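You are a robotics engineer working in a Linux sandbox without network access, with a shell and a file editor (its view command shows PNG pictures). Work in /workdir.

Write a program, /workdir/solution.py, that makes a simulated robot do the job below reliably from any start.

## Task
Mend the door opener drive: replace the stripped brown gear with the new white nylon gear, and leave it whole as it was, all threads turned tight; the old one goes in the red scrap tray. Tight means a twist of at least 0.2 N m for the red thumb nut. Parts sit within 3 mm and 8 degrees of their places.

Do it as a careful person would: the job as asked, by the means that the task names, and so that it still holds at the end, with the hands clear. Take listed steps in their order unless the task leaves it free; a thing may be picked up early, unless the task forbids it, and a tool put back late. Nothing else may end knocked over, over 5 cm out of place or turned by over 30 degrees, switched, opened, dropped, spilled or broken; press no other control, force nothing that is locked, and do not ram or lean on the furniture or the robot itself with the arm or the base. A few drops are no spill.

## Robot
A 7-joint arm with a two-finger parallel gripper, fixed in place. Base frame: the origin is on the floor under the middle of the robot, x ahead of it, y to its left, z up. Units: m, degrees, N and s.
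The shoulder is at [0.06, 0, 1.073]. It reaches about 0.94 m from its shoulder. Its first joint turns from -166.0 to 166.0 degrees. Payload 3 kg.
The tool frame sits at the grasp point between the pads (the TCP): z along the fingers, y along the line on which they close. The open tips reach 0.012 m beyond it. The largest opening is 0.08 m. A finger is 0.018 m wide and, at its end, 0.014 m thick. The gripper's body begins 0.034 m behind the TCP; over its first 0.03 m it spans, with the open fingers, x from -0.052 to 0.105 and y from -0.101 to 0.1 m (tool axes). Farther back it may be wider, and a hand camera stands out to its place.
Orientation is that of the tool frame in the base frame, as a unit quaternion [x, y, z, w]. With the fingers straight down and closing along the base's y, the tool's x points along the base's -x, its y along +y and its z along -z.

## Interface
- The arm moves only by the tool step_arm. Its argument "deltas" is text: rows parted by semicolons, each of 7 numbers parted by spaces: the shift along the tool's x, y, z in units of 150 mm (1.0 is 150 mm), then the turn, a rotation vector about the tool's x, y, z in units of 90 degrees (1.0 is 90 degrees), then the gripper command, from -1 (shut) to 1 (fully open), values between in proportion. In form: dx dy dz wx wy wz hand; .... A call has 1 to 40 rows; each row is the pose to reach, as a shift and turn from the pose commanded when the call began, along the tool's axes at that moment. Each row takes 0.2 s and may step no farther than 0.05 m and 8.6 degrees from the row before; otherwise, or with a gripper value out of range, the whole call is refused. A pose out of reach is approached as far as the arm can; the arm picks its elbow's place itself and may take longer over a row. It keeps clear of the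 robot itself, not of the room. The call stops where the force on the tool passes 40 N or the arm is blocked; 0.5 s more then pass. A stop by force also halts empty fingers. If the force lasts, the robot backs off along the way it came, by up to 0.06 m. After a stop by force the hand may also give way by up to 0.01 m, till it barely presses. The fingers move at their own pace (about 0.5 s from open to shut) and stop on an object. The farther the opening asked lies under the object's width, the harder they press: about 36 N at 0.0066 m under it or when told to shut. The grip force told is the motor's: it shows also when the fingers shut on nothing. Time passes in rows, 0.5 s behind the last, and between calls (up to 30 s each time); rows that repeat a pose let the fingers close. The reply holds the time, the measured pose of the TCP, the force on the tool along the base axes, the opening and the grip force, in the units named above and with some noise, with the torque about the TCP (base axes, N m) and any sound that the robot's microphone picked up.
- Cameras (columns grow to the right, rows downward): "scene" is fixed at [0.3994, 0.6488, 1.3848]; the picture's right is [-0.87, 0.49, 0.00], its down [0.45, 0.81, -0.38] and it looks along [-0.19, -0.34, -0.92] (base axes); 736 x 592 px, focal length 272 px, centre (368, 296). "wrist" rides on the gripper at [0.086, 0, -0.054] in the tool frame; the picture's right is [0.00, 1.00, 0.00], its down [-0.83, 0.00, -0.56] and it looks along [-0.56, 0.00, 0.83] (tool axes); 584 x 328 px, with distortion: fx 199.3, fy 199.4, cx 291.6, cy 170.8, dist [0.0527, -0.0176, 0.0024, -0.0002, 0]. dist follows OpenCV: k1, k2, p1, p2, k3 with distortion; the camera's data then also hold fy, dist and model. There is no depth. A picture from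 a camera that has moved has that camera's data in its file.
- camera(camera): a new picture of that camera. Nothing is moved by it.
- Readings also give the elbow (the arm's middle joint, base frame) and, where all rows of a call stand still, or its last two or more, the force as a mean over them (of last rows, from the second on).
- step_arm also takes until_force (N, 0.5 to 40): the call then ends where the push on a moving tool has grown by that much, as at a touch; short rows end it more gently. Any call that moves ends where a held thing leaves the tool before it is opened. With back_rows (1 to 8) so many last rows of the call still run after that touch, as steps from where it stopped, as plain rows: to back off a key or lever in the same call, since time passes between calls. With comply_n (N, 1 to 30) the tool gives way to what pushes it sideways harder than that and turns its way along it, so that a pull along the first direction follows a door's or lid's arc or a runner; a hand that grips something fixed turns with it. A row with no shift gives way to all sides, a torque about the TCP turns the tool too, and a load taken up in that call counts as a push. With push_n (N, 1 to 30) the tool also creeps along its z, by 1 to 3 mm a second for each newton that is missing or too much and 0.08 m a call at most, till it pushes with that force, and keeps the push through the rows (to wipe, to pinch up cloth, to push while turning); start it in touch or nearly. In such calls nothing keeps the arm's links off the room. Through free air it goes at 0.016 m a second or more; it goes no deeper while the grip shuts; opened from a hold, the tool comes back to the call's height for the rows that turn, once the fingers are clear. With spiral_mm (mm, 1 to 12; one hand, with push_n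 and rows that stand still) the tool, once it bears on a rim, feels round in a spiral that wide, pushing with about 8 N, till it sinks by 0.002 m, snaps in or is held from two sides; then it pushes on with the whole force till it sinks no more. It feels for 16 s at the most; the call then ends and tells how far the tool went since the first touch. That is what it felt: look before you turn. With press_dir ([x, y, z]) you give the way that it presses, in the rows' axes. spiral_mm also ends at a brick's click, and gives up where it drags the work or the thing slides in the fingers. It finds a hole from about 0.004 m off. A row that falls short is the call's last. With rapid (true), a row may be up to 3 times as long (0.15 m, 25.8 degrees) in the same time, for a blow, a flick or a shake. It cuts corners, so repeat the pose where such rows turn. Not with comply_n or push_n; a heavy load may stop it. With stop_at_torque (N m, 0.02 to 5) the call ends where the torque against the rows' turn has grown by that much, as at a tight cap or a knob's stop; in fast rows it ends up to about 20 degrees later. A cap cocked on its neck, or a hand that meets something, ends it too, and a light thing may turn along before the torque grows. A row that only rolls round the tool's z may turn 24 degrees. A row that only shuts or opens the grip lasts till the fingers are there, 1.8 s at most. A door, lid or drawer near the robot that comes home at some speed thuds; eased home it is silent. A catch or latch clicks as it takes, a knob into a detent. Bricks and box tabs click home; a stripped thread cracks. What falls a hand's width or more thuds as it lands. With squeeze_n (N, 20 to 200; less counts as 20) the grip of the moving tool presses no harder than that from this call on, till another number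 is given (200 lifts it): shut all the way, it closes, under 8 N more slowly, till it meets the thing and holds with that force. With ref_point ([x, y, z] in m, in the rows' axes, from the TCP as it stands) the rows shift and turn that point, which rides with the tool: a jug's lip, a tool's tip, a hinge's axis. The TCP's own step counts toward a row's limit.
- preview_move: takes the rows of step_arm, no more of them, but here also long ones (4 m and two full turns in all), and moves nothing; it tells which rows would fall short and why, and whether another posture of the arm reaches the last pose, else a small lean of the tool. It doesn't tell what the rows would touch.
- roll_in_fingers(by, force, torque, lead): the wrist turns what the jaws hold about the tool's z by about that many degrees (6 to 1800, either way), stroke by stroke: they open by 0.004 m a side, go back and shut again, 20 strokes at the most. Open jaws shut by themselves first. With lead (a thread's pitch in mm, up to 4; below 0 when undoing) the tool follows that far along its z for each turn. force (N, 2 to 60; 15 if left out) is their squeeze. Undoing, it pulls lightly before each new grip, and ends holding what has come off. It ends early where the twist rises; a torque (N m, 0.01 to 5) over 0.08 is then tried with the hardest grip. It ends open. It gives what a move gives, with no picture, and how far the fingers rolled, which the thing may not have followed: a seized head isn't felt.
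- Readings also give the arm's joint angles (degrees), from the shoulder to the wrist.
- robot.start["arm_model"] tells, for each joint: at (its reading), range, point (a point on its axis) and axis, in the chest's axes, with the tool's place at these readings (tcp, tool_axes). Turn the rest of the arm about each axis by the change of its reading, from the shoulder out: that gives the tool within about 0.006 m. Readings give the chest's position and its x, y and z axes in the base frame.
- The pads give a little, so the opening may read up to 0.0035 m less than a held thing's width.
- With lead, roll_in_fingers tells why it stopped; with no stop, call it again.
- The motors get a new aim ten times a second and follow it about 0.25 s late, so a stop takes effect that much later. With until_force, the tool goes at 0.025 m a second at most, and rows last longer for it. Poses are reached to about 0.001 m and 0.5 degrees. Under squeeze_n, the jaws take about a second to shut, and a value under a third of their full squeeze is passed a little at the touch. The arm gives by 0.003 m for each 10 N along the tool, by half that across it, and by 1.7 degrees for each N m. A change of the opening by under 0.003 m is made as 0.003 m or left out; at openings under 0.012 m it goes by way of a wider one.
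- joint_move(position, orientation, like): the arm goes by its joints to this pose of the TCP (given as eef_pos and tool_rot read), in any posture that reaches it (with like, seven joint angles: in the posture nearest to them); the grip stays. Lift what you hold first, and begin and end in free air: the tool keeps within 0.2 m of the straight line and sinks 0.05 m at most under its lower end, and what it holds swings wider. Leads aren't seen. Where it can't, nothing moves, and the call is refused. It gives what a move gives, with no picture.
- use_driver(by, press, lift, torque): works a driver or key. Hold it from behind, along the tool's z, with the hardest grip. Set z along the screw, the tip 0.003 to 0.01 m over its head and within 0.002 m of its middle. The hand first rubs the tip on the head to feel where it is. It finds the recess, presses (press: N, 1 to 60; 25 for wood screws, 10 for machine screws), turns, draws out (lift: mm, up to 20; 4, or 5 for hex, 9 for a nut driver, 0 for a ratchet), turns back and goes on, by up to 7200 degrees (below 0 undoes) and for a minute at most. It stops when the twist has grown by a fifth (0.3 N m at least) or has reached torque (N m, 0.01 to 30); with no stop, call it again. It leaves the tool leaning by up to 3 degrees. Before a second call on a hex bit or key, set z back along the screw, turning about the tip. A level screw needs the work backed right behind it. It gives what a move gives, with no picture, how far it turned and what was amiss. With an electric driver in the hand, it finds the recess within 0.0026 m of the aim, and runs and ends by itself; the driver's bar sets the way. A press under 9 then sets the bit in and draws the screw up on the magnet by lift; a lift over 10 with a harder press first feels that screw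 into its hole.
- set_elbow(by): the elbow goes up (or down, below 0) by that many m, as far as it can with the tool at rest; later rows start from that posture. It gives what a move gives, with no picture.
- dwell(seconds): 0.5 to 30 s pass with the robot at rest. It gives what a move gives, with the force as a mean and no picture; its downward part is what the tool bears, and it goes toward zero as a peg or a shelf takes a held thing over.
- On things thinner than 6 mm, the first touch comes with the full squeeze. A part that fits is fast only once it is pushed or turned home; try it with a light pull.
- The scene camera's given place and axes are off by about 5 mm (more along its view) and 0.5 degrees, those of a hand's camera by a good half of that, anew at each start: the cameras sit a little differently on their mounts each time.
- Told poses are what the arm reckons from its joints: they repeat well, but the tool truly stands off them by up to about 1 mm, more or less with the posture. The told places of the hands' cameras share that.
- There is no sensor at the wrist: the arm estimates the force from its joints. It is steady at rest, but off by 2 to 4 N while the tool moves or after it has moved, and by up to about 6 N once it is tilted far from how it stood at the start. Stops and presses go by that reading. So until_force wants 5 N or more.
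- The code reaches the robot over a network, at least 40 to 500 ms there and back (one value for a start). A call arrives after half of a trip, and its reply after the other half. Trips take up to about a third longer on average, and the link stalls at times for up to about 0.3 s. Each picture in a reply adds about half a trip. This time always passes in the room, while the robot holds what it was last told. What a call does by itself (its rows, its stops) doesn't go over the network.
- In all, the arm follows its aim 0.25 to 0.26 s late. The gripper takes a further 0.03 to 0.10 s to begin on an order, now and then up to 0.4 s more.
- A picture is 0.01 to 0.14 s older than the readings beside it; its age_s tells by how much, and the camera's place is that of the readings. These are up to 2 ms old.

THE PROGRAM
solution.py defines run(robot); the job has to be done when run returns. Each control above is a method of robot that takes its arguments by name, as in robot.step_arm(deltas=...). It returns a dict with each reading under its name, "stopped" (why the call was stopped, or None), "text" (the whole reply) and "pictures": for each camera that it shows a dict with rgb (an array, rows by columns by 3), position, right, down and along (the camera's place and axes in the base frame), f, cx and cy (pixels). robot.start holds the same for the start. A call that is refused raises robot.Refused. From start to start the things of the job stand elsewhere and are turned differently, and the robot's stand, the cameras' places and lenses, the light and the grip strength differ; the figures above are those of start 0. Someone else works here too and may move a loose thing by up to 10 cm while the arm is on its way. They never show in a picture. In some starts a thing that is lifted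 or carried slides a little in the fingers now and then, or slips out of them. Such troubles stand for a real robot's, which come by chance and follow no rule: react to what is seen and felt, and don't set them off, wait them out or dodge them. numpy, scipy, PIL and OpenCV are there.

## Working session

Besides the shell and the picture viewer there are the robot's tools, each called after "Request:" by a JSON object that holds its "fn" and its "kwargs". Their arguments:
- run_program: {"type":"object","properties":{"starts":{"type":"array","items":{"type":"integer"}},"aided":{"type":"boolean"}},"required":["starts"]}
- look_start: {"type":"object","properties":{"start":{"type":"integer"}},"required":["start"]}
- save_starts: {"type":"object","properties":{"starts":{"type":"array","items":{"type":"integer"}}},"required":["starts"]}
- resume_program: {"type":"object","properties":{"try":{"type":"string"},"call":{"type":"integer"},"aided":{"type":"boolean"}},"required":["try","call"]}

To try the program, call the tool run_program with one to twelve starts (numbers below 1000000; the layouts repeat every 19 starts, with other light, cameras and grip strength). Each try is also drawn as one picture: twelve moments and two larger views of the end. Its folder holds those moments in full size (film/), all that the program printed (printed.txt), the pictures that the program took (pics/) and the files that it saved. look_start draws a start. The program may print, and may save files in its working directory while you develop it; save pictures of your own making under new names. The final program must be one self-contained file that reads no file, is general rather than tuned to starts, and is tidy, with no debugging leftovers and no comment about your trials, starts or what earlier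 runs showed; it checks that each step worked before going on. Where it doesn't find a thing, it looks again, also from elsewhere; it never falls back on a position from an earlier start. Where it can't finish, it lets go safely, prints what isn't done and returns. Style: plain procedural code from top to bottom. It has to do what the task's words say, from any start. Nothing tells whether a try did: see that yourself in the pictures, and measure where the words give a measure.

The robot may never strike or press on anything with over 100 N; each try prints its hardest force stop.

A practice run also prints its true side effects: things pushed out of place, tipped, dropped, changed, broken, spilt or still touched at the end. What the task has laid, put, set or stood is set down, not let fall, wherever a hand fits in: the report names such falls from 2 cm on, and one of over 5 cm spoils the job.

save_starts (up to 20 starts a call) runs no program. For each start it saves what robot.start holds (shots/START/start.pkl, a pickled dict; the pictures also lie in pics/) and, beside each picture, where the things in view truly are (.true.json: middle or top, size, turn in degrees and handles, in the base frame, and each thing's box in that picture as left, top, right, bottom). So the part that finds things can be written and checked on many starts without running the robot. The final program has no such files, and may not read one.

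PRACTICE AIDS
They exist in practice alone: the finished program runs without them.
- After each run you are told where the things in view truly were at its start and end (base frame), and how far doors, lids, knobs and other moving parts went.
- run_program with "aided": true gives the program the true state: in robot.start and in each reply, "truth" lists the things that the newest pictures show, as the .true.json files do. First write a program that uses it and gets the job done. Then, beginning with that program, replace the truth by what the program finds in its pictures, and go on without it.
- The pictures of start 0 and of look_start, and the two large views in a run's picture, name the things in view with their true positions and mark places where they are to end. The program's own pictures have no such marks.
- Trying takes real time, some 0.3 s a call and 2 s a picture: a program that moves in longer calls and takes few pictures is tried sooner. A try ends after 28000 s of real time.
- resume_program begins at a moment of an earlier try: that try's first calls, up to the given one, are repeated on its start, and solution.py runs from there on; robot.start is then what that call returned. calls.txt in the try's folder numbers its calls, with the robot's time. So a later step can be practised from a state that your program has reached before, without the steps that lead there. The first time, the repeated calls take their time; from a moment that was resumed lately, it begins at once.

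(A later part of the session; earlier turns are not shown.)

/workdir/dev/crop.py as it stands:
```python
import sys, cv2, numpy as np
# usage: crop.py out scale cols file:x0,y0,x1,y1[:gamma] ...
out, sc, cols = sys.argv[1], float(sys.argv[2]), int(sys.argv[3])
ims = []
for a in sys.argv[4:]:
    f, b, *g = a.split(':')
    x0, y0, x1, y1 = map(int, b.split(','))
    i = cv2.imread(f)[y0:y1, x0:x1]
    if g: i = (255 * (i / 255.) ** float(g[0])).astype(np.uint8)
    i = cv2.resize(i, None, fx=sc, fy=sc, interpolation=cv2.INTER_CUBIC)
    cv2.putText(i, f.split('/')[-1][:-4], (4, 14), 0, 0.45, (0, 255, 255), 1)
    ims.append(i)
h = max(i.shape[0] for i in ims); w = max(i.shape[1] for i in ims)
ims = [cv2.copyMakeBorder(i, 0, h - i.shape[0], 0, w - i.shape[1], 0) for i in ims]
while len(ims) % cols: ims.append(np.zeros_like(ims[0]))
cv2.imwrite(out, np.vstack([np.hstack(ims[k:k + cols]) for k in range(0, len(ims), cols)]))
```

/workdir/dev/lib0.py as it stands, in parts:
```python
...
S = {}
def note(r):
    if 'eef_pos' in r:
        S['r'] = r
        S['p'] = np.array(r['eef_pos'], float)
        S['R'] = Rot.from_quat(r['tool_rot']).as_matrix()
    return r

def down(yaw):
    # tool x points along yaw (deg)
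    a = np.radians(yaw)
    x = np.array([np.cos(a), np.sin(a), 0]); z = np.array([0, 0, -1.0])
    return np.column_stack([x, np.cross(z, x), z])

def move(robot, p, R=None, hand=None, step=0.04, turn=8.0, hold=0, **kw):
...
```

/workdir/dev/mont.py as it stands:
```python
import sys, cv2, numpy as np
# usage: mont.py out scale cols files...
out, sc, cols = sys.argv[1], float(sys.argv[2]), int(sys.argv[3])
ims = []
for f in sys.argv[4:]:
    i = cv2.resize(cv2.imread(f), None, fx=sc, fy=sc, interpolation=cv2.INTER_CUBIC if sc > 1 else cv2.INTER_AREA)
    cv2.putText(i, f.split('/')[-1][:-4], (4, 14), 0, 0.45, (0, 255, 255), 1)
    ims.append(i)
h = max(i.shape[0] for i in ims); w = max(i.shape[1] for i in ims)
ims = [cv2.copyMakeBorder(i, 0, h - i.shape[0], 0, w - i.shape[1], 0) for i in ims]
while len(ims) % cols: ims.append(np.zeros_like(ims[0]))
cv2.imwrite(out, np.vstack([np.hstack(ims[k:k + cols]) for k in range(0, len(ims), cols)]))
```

View /workdir/pics/b.png

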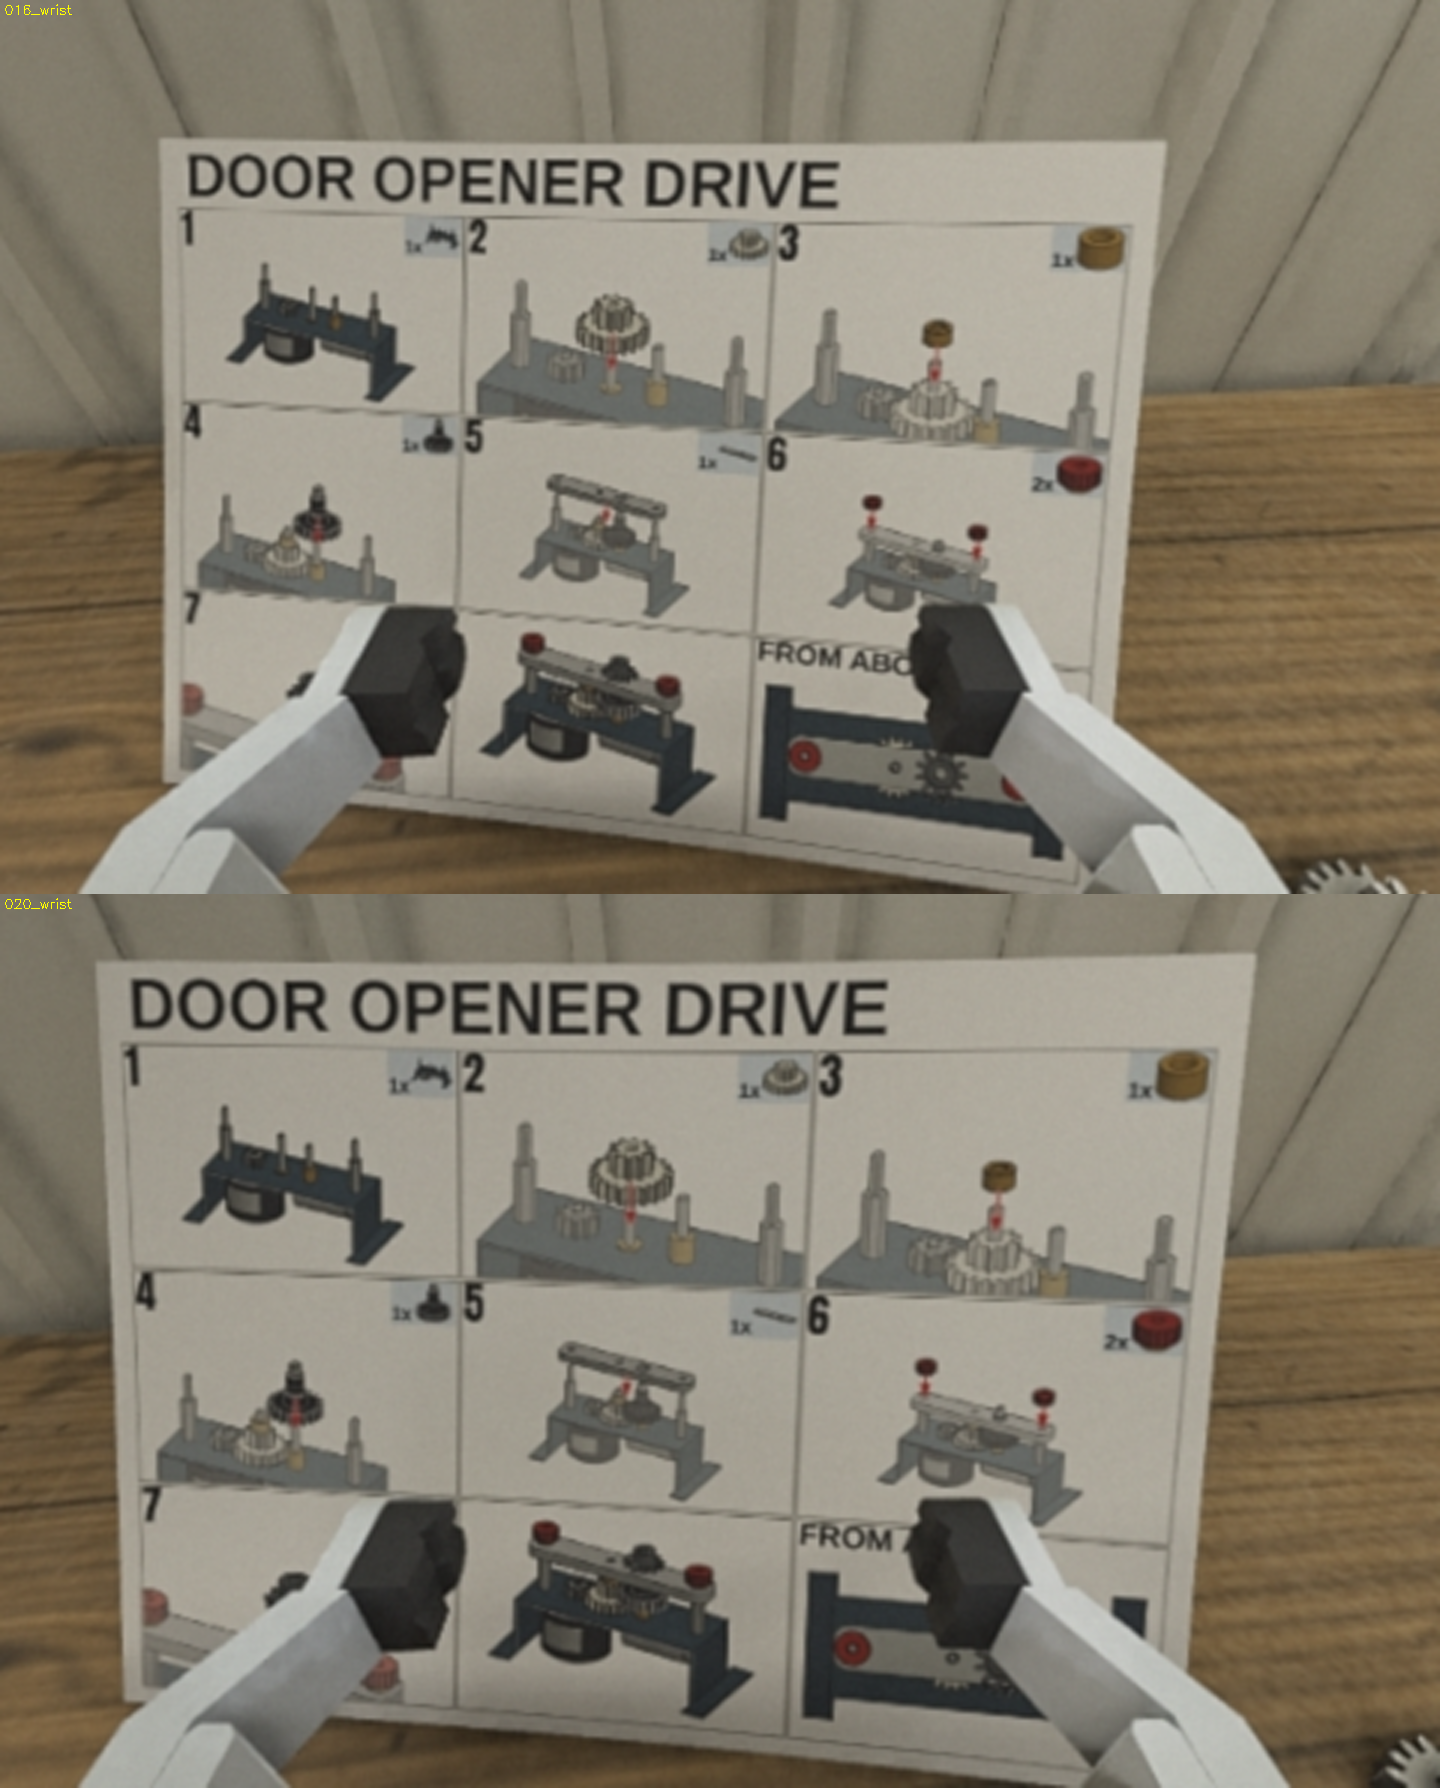

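```bash
cd /workdir; cat >> dev/lib0.py <<'EOF'

Z = np.array([0, 0, 1.])
def show(tag, r):
    print(tag, 't', r.get('t'), 'p', r.get('eef_pos'), 'F', r.get('ft_force'), 'T', r.get('torque'), 'open', r.get('opening'), 'g', r.get('grasp_force'), 'stop', r['stopped'])
    extra = [l for l in r['text'].split('\n') if l.split(':')[0] not in ('t', 'eef_pos', 'tool_rot', 'ft_force', 'torque', 'opening', 'grasp_force', 'joint angles', 'elbow', 'chest position', 'chest axes', "joints allow a turn about the tool's z of")]
    if extra: print('    ', extra)
def hand(w): return float(np.clip(w / 0.04 - 1, -1, 1))
def grip(robot, h, **kw):
    S['hand'] = h
    return note(robot.step_arm(deltas='0 0 0 0 0 0 %.4f' % h, **kw))
def pic(robot, tag, names=()):
    r = robot.camera(camera='wrist')
    print('PIC', tag, [(t['name'], t.get('centre'), t.get('size'), t.get('yaw'), t.get('tilt'), t.get('foot_top_z')) for t in r.get('truth', []) if any(n in t['name'] for n in names)])
    return r
def frame(c, yaw):
    u = np.array([np.cos(np.radians(yaw)), np.sin(np.radians(yaw)), 0]); v = np.array([-u[1], u[0], 0])
    return lambda a, b, z: np.array([c[0], c[1], 0]) + a * u + b * v + z * Z
EOF
cat dev/lib0.py > solution.py; cat >> solution.py <<'EOF'
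def run(robot):
    note(robot.start); S['hand'] = 1
    yaw = -39.8
    P = frame([0.5137, 0.599], yaw)
    R = down(yaw - 90)
    move(robot, P(0.0265, 0, 1.0), R); pic(robot, 'above')
    move(robot, P(0.0265, 0, 0.92), R, hand=hand(0.045)); pic(robot, 'above')
    show('down', move(robot, P(0.0265, 0, 0.8885), R, until_force=8, hold=2)); pic(robot, 'at sprocket')
    show('grip', grip(robot, -1)); pic(robot, 'gripped', ['spro'])
    for dz in (0.003, 0.006, 0.01, 0.015, 0.04):
        show('up', move(robot, P(0.0265, 0, 0.8885 + dz), R, until_force=35, hold=2))
    pic(robot, 'lifted', ['spro', 'drive', 'output'])
    show('over', move(robot, P(0.10, -0.14, 0.93), R))
    show('over', move(robot, P(0.10, -0.14, 0.775), R)); pic(robot, 'low', ['spro'])
    show('set', move(robot, P(0.10, -0.14, 0.755), R, until_force=6, step=0.002)); pic(robot, 'set', ['spro'])
    show('open', grip(robot, hand(0.045))); pic(robot, 'open', ['spro'])
    move(robot, P(0.10, -0.14, 0.93), R); pic(robot, 'up', ['spro'])
    move(robot, P(0.0265, 0, 0.93), R); pic(robot, 'shaft', ['out'])
    move(robot, P(0.0265, 0.03, 0.90), R); pic(robot, 'shaft', ['out'])
    move(robot, P(0.0265, 0.0, 0.92), R)
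    move(robot, P(0.089, 0, 0.92), R); pic(robot, 'nut', ['nut'])
    show('down', move(robot, P(0.089, 0, 0.879), R, until_force=8, hold=2)); pic(robot, 'at nut')
    show('grip', grip(robot, -1)); pic(robot, 'gripped', ['nut'])
    r = note(robot.roll_in_fingers(by=-360, force=40, lead=-1.25)); show('roll', r); print(r['text']); pic(robot, 'rolled', ['nut'])
EOF
```

```text
(no output)
```

Request:
{"fn": "run_program", "kwargs": {"starts": [0], "aided": true}}

```text
start 0: the program ran to its end; ended at 77 s after 36 calls; force stops 0; side effects: none; picture: runs/004_start0/film.png
truly, at the start (base frame, m): white nylon gear middle [0.76, 0.534, 0.754], turned -2.0 degrees; output gear middle [0.534, 0.582, 0.854], turned -40.0 degrees; gear bridge middle [0.514, 0.599, 0.858], turned -40.0 degrees; red thumb nut middle [0.445, 0.656, 0.873], turned -40.0 degrees; red thumb nut middle [0.582, 0.542, 0.873], turned -40.0 degrees; drive sprocket middle [0.534, 0.582, 0.879], turned -40.0 degrees; stripped brown gear middle [0.505, 0.606, 0.826], turned -40.0 degrees; scrap tray top [0.287, 0.767, 0.744], turned -76.0 degrees
truly, at the end (base frame, m): white nylon gear middle [0.76, 0.534, 0.754], turned -2.0 degrees; output gear middle [0.534, 0.582, 0.854], turned -39.0 degrees; gear bridge middle [0.514, 0.599, 0.858], turned -40.0 degrees; red thumb nut middle [0.445, 0.656, 0.873], turned -40.0 degrees; red thumb nut middle [0.582, 0.542, 0.874], turned -39.0 degrees; stripped brown gear middle [0.505, 0.606, 0.826], turned -40.0 degrees; scrap tray top [0.287, 0.767, 0.744], turned -76.0 degrees; door opener drive middle [0.514, 0.599, 0.809], turned -40.0 degrees; motor pinion middle [0.475, 0.631, 0.819], turned to 0.0 degrees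 (shut 0.0, open 360.0); leaflet middle [0.636, 0.836, 0.873], turned -50.0 degrees; red scrap tray middle [0.287, 0.767, 0.755], turned -76.0 degrees
truly, parts that move: motor pinion turns from 0 (shut) to 360 (open) degrees: 0 at the start, 0 to 0 on the way, 0 at the end
03, -0.17, 0.01] open 0.0235 g 35.9 stop stopped in row 11: the force on the tool changed by as much as was asked; the commanded pose now lies on the row's line, as far along as the tool got
     ["stopped in row 11: the force on the tool changed by as much as was asked; the commanded pose now lies on the row's line, as far along as the tool got"]
PIC set [('drive sprocket', [0.502, 0.427, 0.75], [0.043, 0.043, 0.018], -40.0, 1, [0.74, 0.759])]
open t 28.9 p [0.5008, 0.4274, 0.7592] F [-1.3, 0.9, 0.7] T [-0.03, -0.15, 0.01] open 0.0454 g 0.0 stop None
     ['mean force: [-1.28, 0.64, 0.79]']
PIC open [('drive sprocket', [0.501, 0.427, 0.749], [0.043, 0.043, 0.018], -40.0, 0, [0.74, 0.758])]
PIC up [('drive sprocket', [0.501, 0.427, 0.749], [0.043, 0.043, 0.018], -40.0, 0, [0.74, 0.758])]
PIC shaft [('output gear', [0.534, 0.582, 0.854], [0.054, 0.054, 0.054], -39.0, 1, [0.827, 0.882])]
PIC shaft [('output gear', [0.534, 0.582, 0.854], [0.054, 0.054, 0.054], -39.0, 1, [0.827, 0.882])]
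PIC nut [('red thumb nut', [0.445, 0.656, 0.873], [0.028, 0.028, 0.018], -40.0, 0, [0.864, 0.882]), ('red thumb nut', [0.582, 0.542, 0.873], [0.028, 0.028, 0.018], -40.0, 0, [0.864, 0.882])]
down t 42.4 p [0.5833, 0.5418, 0.8797] F [-0.4, 0.6, 1.3] T [-0.05, 0.19, 0.29] open 0.0454 g 0.1 stop None
     ['mean force: [-0.25, 0.78, 0.91]']
PIC at nut []
grip t 44.3 p [0.5823, 0.5425, 0.8798] F [-1.9, 2.2, 1.2] T [-0.06, 0.2, 0.1] open 0.0269 g 35.4 stop None
     ['mean force: [-0.89, 1.98, 1.04]']
PIC gripped [('red thumb nut', [0.445, 0.656, 0.873], [0.028, 0.028, 0.018], -40.0, 0, [0.864, 0.882]), ('red thumb nut', [0.582, 0.542, 0.873], [0.028, 0.028, 0.018], -40.0, 0, [0.864, 0.882])]
roll t 76.6 p [0.5825, 0.5441, 0.8805] F [0.0, 1.7, 0.4] T [-0.24, 0.25, 0.06] open 0.0418 g 0.0 stop None
     ['mean force: [0.14, 1.64, 0.45]', 'fingers rolled: -360.0', 'strokes: 4']
t: 76.6
eef_pos: [0.5825, 0.5441, 0.8805]
tool_rot: [0.91, 0.414, 0.002, 0.002]
ft_force: [0.0, 1.7, 0.4]
mean force: [0.14, 1.64, 0.45]
torque: [-0.24, 0.25, 0.06]
opening: 0.0418
grasp_force: 0.0
joint angles: [26.4, 54.1, 30.1, 70.4, -27.7, 62.4, -170.1]
elbow: [0.308, 0.17, 1.201]
chest position: [-0.0001, 0.0, 1.0728]
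chest axes: [[1.0, 0.0, 0.0], [0.0, 1.0, 0.0], [0.0, 0.0, 1.0]]
fingers rolled: -360.0
strokes: 4
PIC rolled [('red thumb nut', [0.445, 0.656, 0.873], [0.028, 0.028, 0.018], -40.0, 0, [0.864, 0.882]), ('red thumb nut', [0.582, 0.542, 0.874], [0.028, 0.028, 0.018], -39.0, 0, [0.865, 0.883])]
```

```bash
cd /workdir; cat runs/004_start0/printed.txt | cut -c1-260 | sed -n 1,32p; ls runs/004_start0/pics | grep png; cat runs/004_start0/calls.txt | tr '\n' ';'; python3 dev/mont.py pics/a.png 1 3 $(ls runs/004_start0/pics/*wrist.png | tail -n +2)
```

```text
PIC above []
PIC above []
down t 8.3 p [0.5342, 0.5816, 0.8888] F [0.0, 0.0, 0.2] T [-0.07, -0.06, 0.01] open 0.0451 g 0.2 stop None
     ['mean force: [0.25, -0.06, 0.17]']
PIC at sprocket []
grip t 10.2 p [0.534, 0.5818, 0.8887] F [-0.3, 0.7, 0.2] T [-0.02, 0.09, 0.07] open 0.0235 g 35.8 stop None
     ['mean force: [0.1, 0.32, 0.13]']
PIC gripped [('drive sprocket', [0.535, 0.582, 0.879], [0.043, 0.043, 0.018], -40.0, 1, [0.87, 0.889])]
up t 12.4 p [0.5339, 0.5819, 0.8892] F [0.7, 1.5, -6.9] T [-0.02, 0.11, -0.04] open 0.0235 g 36.4 stop None
     ['mean force: [0.98, 1.82, -6.01]']
up t 13.9 p [0.5341, 0.5823, 0.8963] F [0.6, 0.6, -1.1] T [-0.06, 0.1, -0.1] open 0.0235 g 35.4 stop None
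     ['mean force: [0.21, 0.86, -0.73]', 'heard: pop']
up t 15.4 p [0.5342, 0.5824, 0.8981] F [0.7, 0.3, -1.0] T [-0.03, 0.25, -0.12] open 0.0235 g 35.9 stop None
     ['mean force: [0.56, 0.3, -0.94]']
up t 16.9 p [0.5337, 0.5814, 0.9041] F [0.6, 0.1, -0.4] T [-0.03, 0.15, -0.04] open 0.0235 g 36.3 stop None
     ['mean force: [0.61, 0.17, -0.49]']
up t 19.2 p [0.5343, 0.5818, 0.9289] F [-0.1, 1.0, -0.6] T [-0.08, -0.04, -0.07] open 0.0235 g 36.0 stop None
     ['mean force: [-0.22, 0.87, -0.61]']
PIC lifted [('output gear', [0.534, 0.582, 0.854], [0.054, 0.054, 0.054], -39.0, 1, [0.827, 0.882]), ('drive sprocket', [0.535, 0.581, 0.919], [0.043, 0.043, 0.018], -40.0, 2, [0.909, 0.929]), ('door opener drive', [0.514, 0.599, 0.809], [0.252, 0.12, 0.138], 
over t 21.6 p [0.5014, 0.4275, 0.9299] F [0.7, 0.5, -1.3] T [-0.04, 0.18, -0.3] open 0.0235 g 35.5 stop None
over t 23.3 p [0.5015, 0.4281, 0.7753] F [0.4, 1.2, 0.0] T [-0.15, 0.13, -0.04] open 0.0235 g 36.3 stop None
PIC low [('drive sprocket', [0.502, 0.427, 0.765], [0.043, 0.043, 0.018], -40.0, 1, [0.756, 0.775])]
set t 27.1 p [0.5009, 0.4274, 0.7591] F [-1.6, 0.7, 0.7] T [-0.03, -0.17, 0.01] open 0.0235 g 35.9 stop stopped in row 11: the force on the tool changed by as much as was asked; the commanded pose now lies on the row's line, as far along as the tool got
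     ["stopped in row 11: the force on the tool changed by as much as was asked; the commanded pose now lies on the row's line, as far along as the tool got"]
PIC set [('drive sprocket', [0.502, 0.427, 0.75], [0.043, 0.043, 0.018], -40.0, 1, [0.74, 0.759])]
open t 28.9 p [0.5008, 0.4274, 0.7592] F [-1.3, 0.9, 0.7] T [-0.03, -0.15, 0.01] open 0.0454 g 0.0 stop None
     ['mean force: [-1.28, 0.64, 0.79]']
PIC open [('drive sprocket', [0.501, 0.427, 0.749], [0.043, 0.043, 0.018], -40.0, 0, [0.74, 0.758])]
PIC up [('drive sprocket', [0.501, 0.427, 0.749], [0.043, 0.043, 0.018], -40.0, 0, [0.74, 0.758])]
PIC shaft [('output gear', [0.534, 0.582, 0.854], [0.054, 0.054, 0.054], -39.0, 1, [0.827, 0.882])]
PIC shaft [('output gear', [0.534, 0.582, 0.854], [0.054, 0.054, 0.054], -39.0, 1, [0.827, 0.882])]
PIC nut [('red thumb nut', [0.445, 0.656, 0.873], [0.028, 0.028, 0.018], -40.0, 0, [0.864, 0.882]), ('red thumb nut', [0.582, 0.542, 0.873], [0.028, 0.028, 0.018], -40.0, 0, [0.864, 0.882])]
000_scene.png
000_wrist.png
002_wrist.png
005_wrist.png
007_wrist.png
010_wrist.png
017_wrist.png
021_wrist.png
024_wrist.png
026_wrist.png
028_wrist.png
031_wrist.png
033_wrist.png
036_wrist.png
039_wrist.png
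042_wrist.png
045_wrist.png
1 3.0 s step_arm;2 3.4 s camera;3 5.2 s step_arm;4 5.6 s camera;5 8.3 s step_arm;6 8.8 s camera;7 10.2 s step_arm;8 10.7 s camera;9 12.4 s step_arm;10 13.9 s step_arm;11 15.4 s step_arm;12 16.9 s step_arm;13 19.2 s step_arm;14 19.6 s camera;15 21.6 s step_arm;16 23.3 s step_arm;17 23.7 s camera;18 27.1 s step_arm;19 27.4 s camera;20 28.9 s step_arm;21 29.3 s camera;22 31.5 s step_arm;23 31.9 s camera;24 33.8 s step_arm;25 34.2 s camera;26 35.7 s step_arm;27 36.1 s camera;28 37.4 s step_arm;29 38.7 s step_arm;30 39.1 s camera;31 42.4 s step_arm;32 42.8 s camera;33 44.3 s step_arm;34 44.7 s camera;35 76.6 s roll_in_fingers;36 77.0 s camera;
```

View /workdir/pics/a.png

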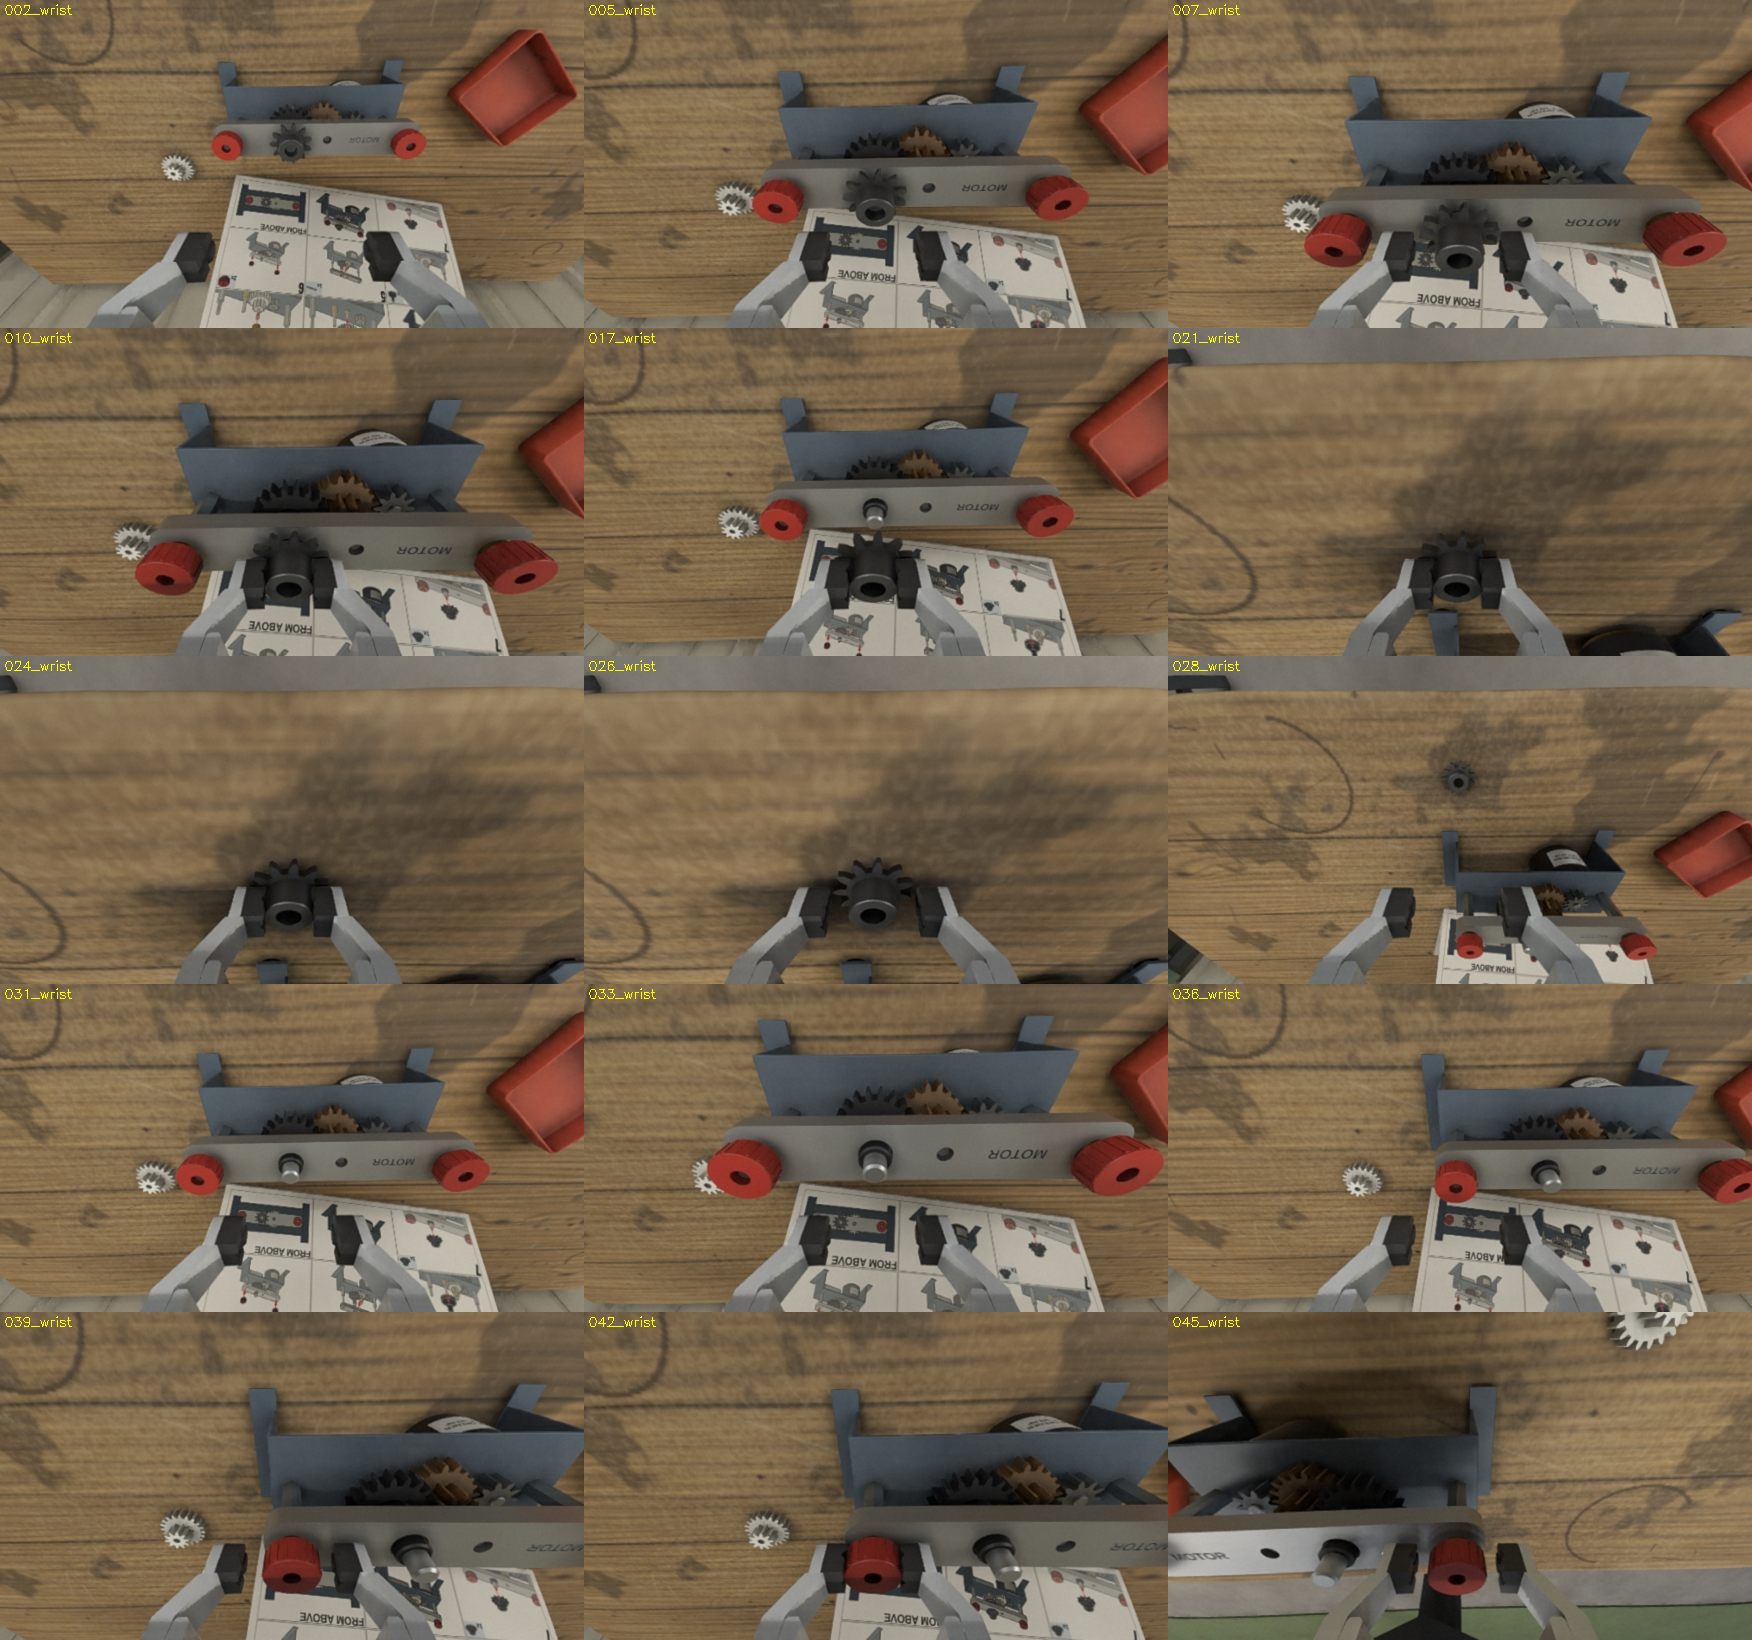

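```bash
cd /workdir; python3 dev/crop.py pics/b.png 7 2 runs/004_start0/pics/033_wrist.png:240,125,340,215:0.7 runs/004_start0/pics/045_wrist.png:110,205,210,295:0.7 runs/004_start0/pics/039_wrist.png:375,205,475,295:0.7 runs/004_start0/pics/026_wrist.png:240,195,340,285:0.5
cat dev/lib0.py > solution.py; cat >> solution.py <<'EOF'
def run(robot):
    note(robot.start); S['hand'] = hand(0.042)
    if 'p' not in S: note(robot.dwell(seconds=0.5))
    yaw = -39.8
    P = frame([0.5137, 0.599], yaw)
    R = down(yaw - 90)
    for k in range(4):
        r = note(robot.roll_in_fingers(by=-720, force=30, lead=-1.25)); show('roll', r); print(r['joint angles']); pic(robot, 'rolled', ['nut'])
        if r['opening'] < 0.03: break
    S['hand'] = -1
    show('up', move(robot, S['p'] + 0.02 * Z, until_force=10)); pic(robot, 'up', ['nut'])
EOF
```

```text
(no output)
```

Request:
{"fn": "resume_program", "kwargs": {"try": "runs/004_start0", "call": 35, "aided": true}}

```text
start 0: the program ran to its end; ended at 231 s after 8 calls; force stops 0; side effects: opener nut1 is still touched; picture: runs/005_start0/film.png
truly, at the start (base frame, m): white nylon gear middle [0.76, 0.534, 0.754], turned -2.0 degrees; output gear middle [0.534, 0.582, 0.854], turned -40.0 degrees; gear bridge middle [0.514, 0.599, 0.858], turned -40.0 degrees; red thumb nut middle [0.445, 0.656, 0.873], turned -40.0 degrees; red thumb nut middle [0.582, 0.542, 0.873], turned -40.0 degrees; drive sprocket middle [0.534, 0.582, 0.879], turned -40.0 degrees; stripped brown gear middle [0.505, 0.606, 0.826], turned -40.0 degrees; scrap tray top [0.287, 0.767, 0.744], turned -76.0 degrees
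truly, at the end (base frame, m): white nylon gear middle [0.76, 0.534, 0.754], turned -2.0 degrees; output gear middle [0.534, 0.582, 0.854], turned -39.0 degrees; gear bridge middle [0.514, 0.599, 0.858], turned -40.0 degrees; red thumb nut middle [0.445, 0.656, 0.873], turned -40.0 degrees; red thumb nut middle [0.582, 0.542, 0.905], turned -17.0 degrees; drive sprocket middle [0.501, 0.427, 0.749], turned -40.0 degrees; stripped brown gear middle [0.505, 0.606, 0.826], turned -40.0 degrees; scrap tray top [0.287, 0.767, 0.744], turned -76.0 degrees; motor pinion middle [0.475, 0.631, 0.819], turned to 0.0 degrees (shut 0.0, open 360.0); door opener drive middle [0.514, 0.599, 0.809], turned -40.0 degrees; leaflet middle [0.636, 0.836, 0.873], turned -50.0 degrees; red scrap tray middle [0.287, 0.767, 0.755], turned -76.0 degrees
truly, parts that move: motor pinion turns from 0 (shut) to 360 (open) degrees: 0 at the start, 0 to 0 on the way, 0 at the end
roll t 136.3 p [0.5814, 0.5433, 0.8835] F [0.9, 1.1, -0.9] T [-0.01, 0.07, -0.08] open 0.0418 g 0.0 stop None
     ['mean force: [0.98, 1.24, -0.98]', 'fingers rolled: -720.0', 'strokes: 5']
[23.1, 55.0, 35.2, 71.0, -32.2, 63.0, -169.1]
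PIC rolled [('red thumb nut', [0.445, 0.656, 0.873], [0.028, 0.028, 0.018], -40.0, 0, [0.864, 0.882]), ('red thumb nut', [0.582, 0.542, 0.877], [0.028, 0.028, 0.018], -38.0, 0, [0.868, 0.886])]
roll t 196.5 p [0.5818, 0.5434, 0.8858] F [-1.0, 0.3, -0.9] T [0.07, -0.12, 0.11] open 0.0418 g 0.2 stop None
     ['mean force: [-0.98, 0.24, -0.81]', 'fingers rolled: -720.0', 'strokes: 5']
[21.9, 55.5, 37.0, 70.9, -32.9, 63.4, -169.5]
PIC rolled [('red thumb nut', [0.445, 0.656, 0.873], [0.028, 0.028, 0.018], -40.0, 0, [0.864, 0.882]), ('red thumb nut', [0.582, 0.542, 0.879], [0.028, 0.028, 0.018], -37.0, 0, [0.87, 0.888])]
roll t 228.2 p [0.5809, 0.5434, 0.8918] F [-0.6, 1.2, -1.5] T [-0.1, -0.14, -0.09] open 0.0269 g 27.0 stop it has come off its thread and is still held
     ['fingers rolled: -380.0', 'strokes: 3', 'stopped: it has come off its thread and is still held']
[20.1, 55.9, 40.1, 71.2, -35.9, 64.5, -188.3]
PIC rolled [('red thumb nut', [0.445, 0.656, 0.873], [0.028, 0.028, 0.018], -40.0, 0, [0.864, 0.882]), ('red thumb nut', [0.582, 0.542, 0.885], [0.028, 0.028, 0.018], -17.0, 0, [0.876, 0.894])]
up t 230.6 p [0.5808, 0.5435, 0.9121] F [0.6, 1.5, -1.2] T [-0.21, 0.21, 0.02] open 0.0269 g 35.9 stop None
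PIC up [('red thumb nut', [0.445, 0.656, 0.873], [0.028, 0.028, 0.018], -40.0, 0, [0.864, 0.882]), ('red thumb nut', [0.582, 0.542, 0.906], [0.028, 0.028, 0.018], -17.0, 0, [0.897, 0.915])]
```

View /workdir/pics/b.png

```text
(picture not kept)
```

```bash
cd /workdir; tail -9 runs/005_start0/calls.txt
cat dev/lib0.py > solution.py; cat >> solution.py <<'EOF'
def run(robot):
    note(robot.start); S['hand'] = -1
    if 'p' not in S: note(robot.dwell(seconds=0.5))
    yaw = -39.8
    P = frame([0.5137, 0.599], yaw)
    R = down(yaw - 90)
    move(robot, S['p'] + 0.02 * Z)
    # unwind
    y0 = np.degrees(np.arctan2(S['R'][1, 0], S['R'][0, 0])); print('yaw now', y0)
    move(robot, S['p'], down(yaw)); move(robot, S['p'], R); print(S['r']['joint angles'])
    pic(robot, 'stud', ['nut'])
    move(robot, P(0.16, -0.14, 0.93), R)
    move(robot, P(0.16, -0.14, 0.775), R)
    show('set', move(robot, P(0.16, -0.14, 0.75), R, until_force=6, step=0.002)); pic(robot, 'set', ['nut'])
    grip(robot, hand(0.045)); pic(robot, 'open', ['nut'])
    move(robot, P(0.16, -0.14, 0.93), R)
    move(robot, P(-0.089, 0, 0.92), R)
    show('down', move(robot, P(-0.089, 0, 0.879), R, until_force=8, hold=2))
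    for k in range(4):
        r = note(robot.roll_in_fingers(by=-1800, force=30, lead=-1.25)); show('roll', r); print(r['joint angles'])
        if r['opening'] < 0.03: break
    S['hand'] = -1
    show('up', move(robot, S['p'] + 0.02 * Z, until_force=10)); pic(robot, 'up', ['nut'])
    move(robot, S['p'] + 0.02 * Z)
    print('yaw now', np.degrees(np.arctan2(S['R'][1, 0], S['R'][0, 0])))
    if S['r']['joint angles'][6] < -90: move(robot, S['p'], down(yaw))
    move(robot, S['p'], R); print(S['r']['joint angles'])
    move(robot, P(0.04, -0.14, 0.93), R)
    move(robot, P(0.04, -0.14, 0.775), R)
    show('set', move(robot, P(0.04, -0.14, 0.75), R, until_force=6, step=0.002)); pic(robot, 'set', ['nut'])
    grip(robot, hand(0.06))
    move(robot, P(0.04, -0.14, 0.93), R)
    move(robot, P(0, 0, 0.92), R); pic(robot, 'bridge', ['bridge'])
    R2 = down(yaw)
    move(robot, P(0, 0, 0.92), R2); pic(robot, 'bridge', ['bridge']); print(S['r']['joint angles'])
    show('down', move(robot, P(0, 0, 0.865), R2, until_force=8, hold=2)); pic(robot, 'at bridge', ['bridge'])
    show('grip', grip(robot, -1)); pic(robot, 'gripped', ['bridge'])
    for dz in (0.004, 0.01, 0.02, 0.03, 0.05):
        show('up', move(robot, P(0, 0, 0.865 + dz), R2, until_force=15, hold=2)); pic(robot, 'lift', ['bridge', 'output', 'spacer'])
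EOF
```

```text
35 76.6 s roll_in_fingers
36 136.3 s roll_in_fingers
37 136.8 s camera
38 196.5 s roll_in_fingers
39 196.9 s camera
40 228.2 s roll_in_fingers
41 228.6 s camera
42 230.6 s step_arm
43 231.1 s camera
```

Request:
{"fn": "resume_program", "kwargs": {"try": "runs/005_start0", "call": 42, "aided": true}}

```text
start 0: the program ran to its end; ended at 479 s after 45 calls; force stops 0; side effects: opener bridge is still touched; picture: runs/006_start0/film.png
truly, at the start (base frame, m): white nylon gear middle [0.76, 0.534, 0.754], turned -2.0 degrees; output gear middle [0.534, 0.582, 0.854], turned -40.0 degrees; gear bridge middle [0.514, 0.599, 0.858], turned -40.0 degrees; red thumb nut middle [0.445, 0.656, 0.873], turned -40.0 degrees; red thumb nut middle [0.582, 0.542, 0.873], turned -40.0 degrees; drive sprocket middle [0.534, 0.582, 0.879], turned -40.0 degrees; stripped brown gear middle [0.505, 0.606, 0.826], turned -40.0 degrees; scrap tray top [0.287, 0.767, 0.744], turned -76.0 degrees
truly, at the end (base frame, m): gear bridge middle [0.514, 0.599, 0.906], turned -39.0 degrees; red thumb nut middle [0.456, 0.465, 0.749], turned 140.0 degrees; drive sprocket middle [0.509, 0.421, 0.749], turned -40.0 degrees; stripped brown gear middle [0.505, 0.606, 0.826], turned -40.0 degrees; scrap tray top [0.287, 0.767, 0.744], turned -76.0 degrees; motor pinion middle [0.475, 0.631, 0.819], turned to 0.0 degrees (shut 0.0, open 360.0); door opener drive middle [0.514, 0.599, 0.809], turned -40.0 degrees; leaflet middle [0.636, 0.836, 0.873], turned -50.0 degrees; red scrap tray middle [0.287, 0.767, 0.755], turned -76.0 degrees
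truly, parts that move: motor pinion turns from 0 (shut) to 360 (open) degrees: 0 at the start, 0 to 0 on the way, 0 at the end
49], [0.028, 0.028, 0.018], 143.0, 0, [0.74, 0.758])]
PIC bridge [('gear bridge', [0.514, 0.599, 0.858], [0.208, 0.036, 0.012], -40.0, 0, [0.852, 0.864])]
PIC bridge [('gear bridge', [0.514, 0.599, 0.858], [0.208, 0.036, 0.012], -40.0, 0, [0.852, 0.864])]
[36.6, 48.9, 24.5, 71.1, -20.7, 64.1, -77.4]
down t 464.3 p [0.5135, 0.5987, 0.8646] F [0.6, 0.7, 0.5] T [-0.23, 0.12, -0.06] open 0.0598 g 0.1 stop None
     ['mean force: [0.62, 0.79, 0.45]']
PIC at bridge [('gear bridge', [0.514, 0.599, 0.858], [0.208, 0.036, 0.012], -40.0, 0, [0.852, 0.864])]
grip t 466.7 p [0.5139, 0.5989, 0.865] F [0.6, 1.4, 0.9] T [-0.31, 0.06, -0.05] open 0.0359 g 35.9 stop None
     ['mean force: [0.83, 1.76, 0.72]']
PIC gripped [('gear bridge', [0.514, 0.598, 0.858], [0.208, 0.036, 0.012], -40.0, 0, [0.852, 0.864])]
up t 468.8 p [0.5142, 0.599, 0.8662] F [1.6, 2.3, -7.8] T [-0.25, 0.11, -0.08] open 0.0359 g 35.8 stop None
     ['mean force: [1.58, 2.65, -7.44]']
PIC lift [('output gear', [0.534, 0.582, 0.854], [0.054, 0.054, 0.054], -39.0, 0, [0.827, 0.881]), ('gear bridge', [0.514, 0.598, 0.859], [0.208, 0.036, 0.012], -40.0, 1, [0.853, 0.866])]
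up t 470.9 p [0.5138, 0.5985, 0.875] F [3.1, 4.5, -8.4] T [-0.26, -0.14, -0.11] open 0.0359 g 36.2 stop None
     ['mean force: [3.14, 4.56, -8.44]']
PIC lift [('output gear', [0.534, 0.582, 0.854], [0.054, 0.054, 0.054], -39.0, 0, [0.827, 0.881]), ('gear bridge', [0.513, 0.598, 0.868], [0.208, 0.036, 0.012], -40.0, 1, [0.861, 0.875])]
up t 473.3 p [0.5131, 0.5999, 0.8905] F [-1.6, 1.9, -3.0] T [-0.32, -0.24, -0.11] open 0.0359 g 36.3 stop None
     ['mean force: [-0.27, 1.33, -5.05]']
PIC lift [('output gear', [0.534, 0.582, 0.854], [0.054, 0.054, 0.054], -39.0, 0, [0.827, 0.881]), ('gear bridge', [0.513, 0.599, 0.883], [0.208, 0.036, 0.012], -40.0, 0, [0.877, 0.889])]
up t 475.4 p [0.5134, 0.5984, 0.8939] F [-0.1, 2.4, -3.2] T [-0.36, -0.17, -0.16] open 0.0359 g 36.2 stop None
     ['mean force: [-0.4, 2.13, -3.14]']
PIC lift [('output gear', [0.534, 0.582, 0.854], [0.054, 0.054, 0.054], -39.0, 0, [0.827, 0.881]), ('gear bridge', [0.513, 0.598, 0.887], [0.208, 0.036, 0.012], -40.0, 1, [0.881, 0.894])]
up t 478.2 p [0.5139, 0.5992, 0.913] F [-0.2, 2.5, -4.1] T [-0.34, -0.23, -0.17] open 0.0359 g 35.9 stop None
     ['mean force: [-0.42, 2.25, -3.8]']
PIC lift [('output gear', [0.534, 0.582, 0.854], [0.054, 0.054, 0.054], -39.0, 0, [0.827, 0.881]), ('gear bridge', [0.514, 0.599, 0.906], [0.208, 0.036, 0.012], -39.0, 1, [0.899, 0.913])]
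```

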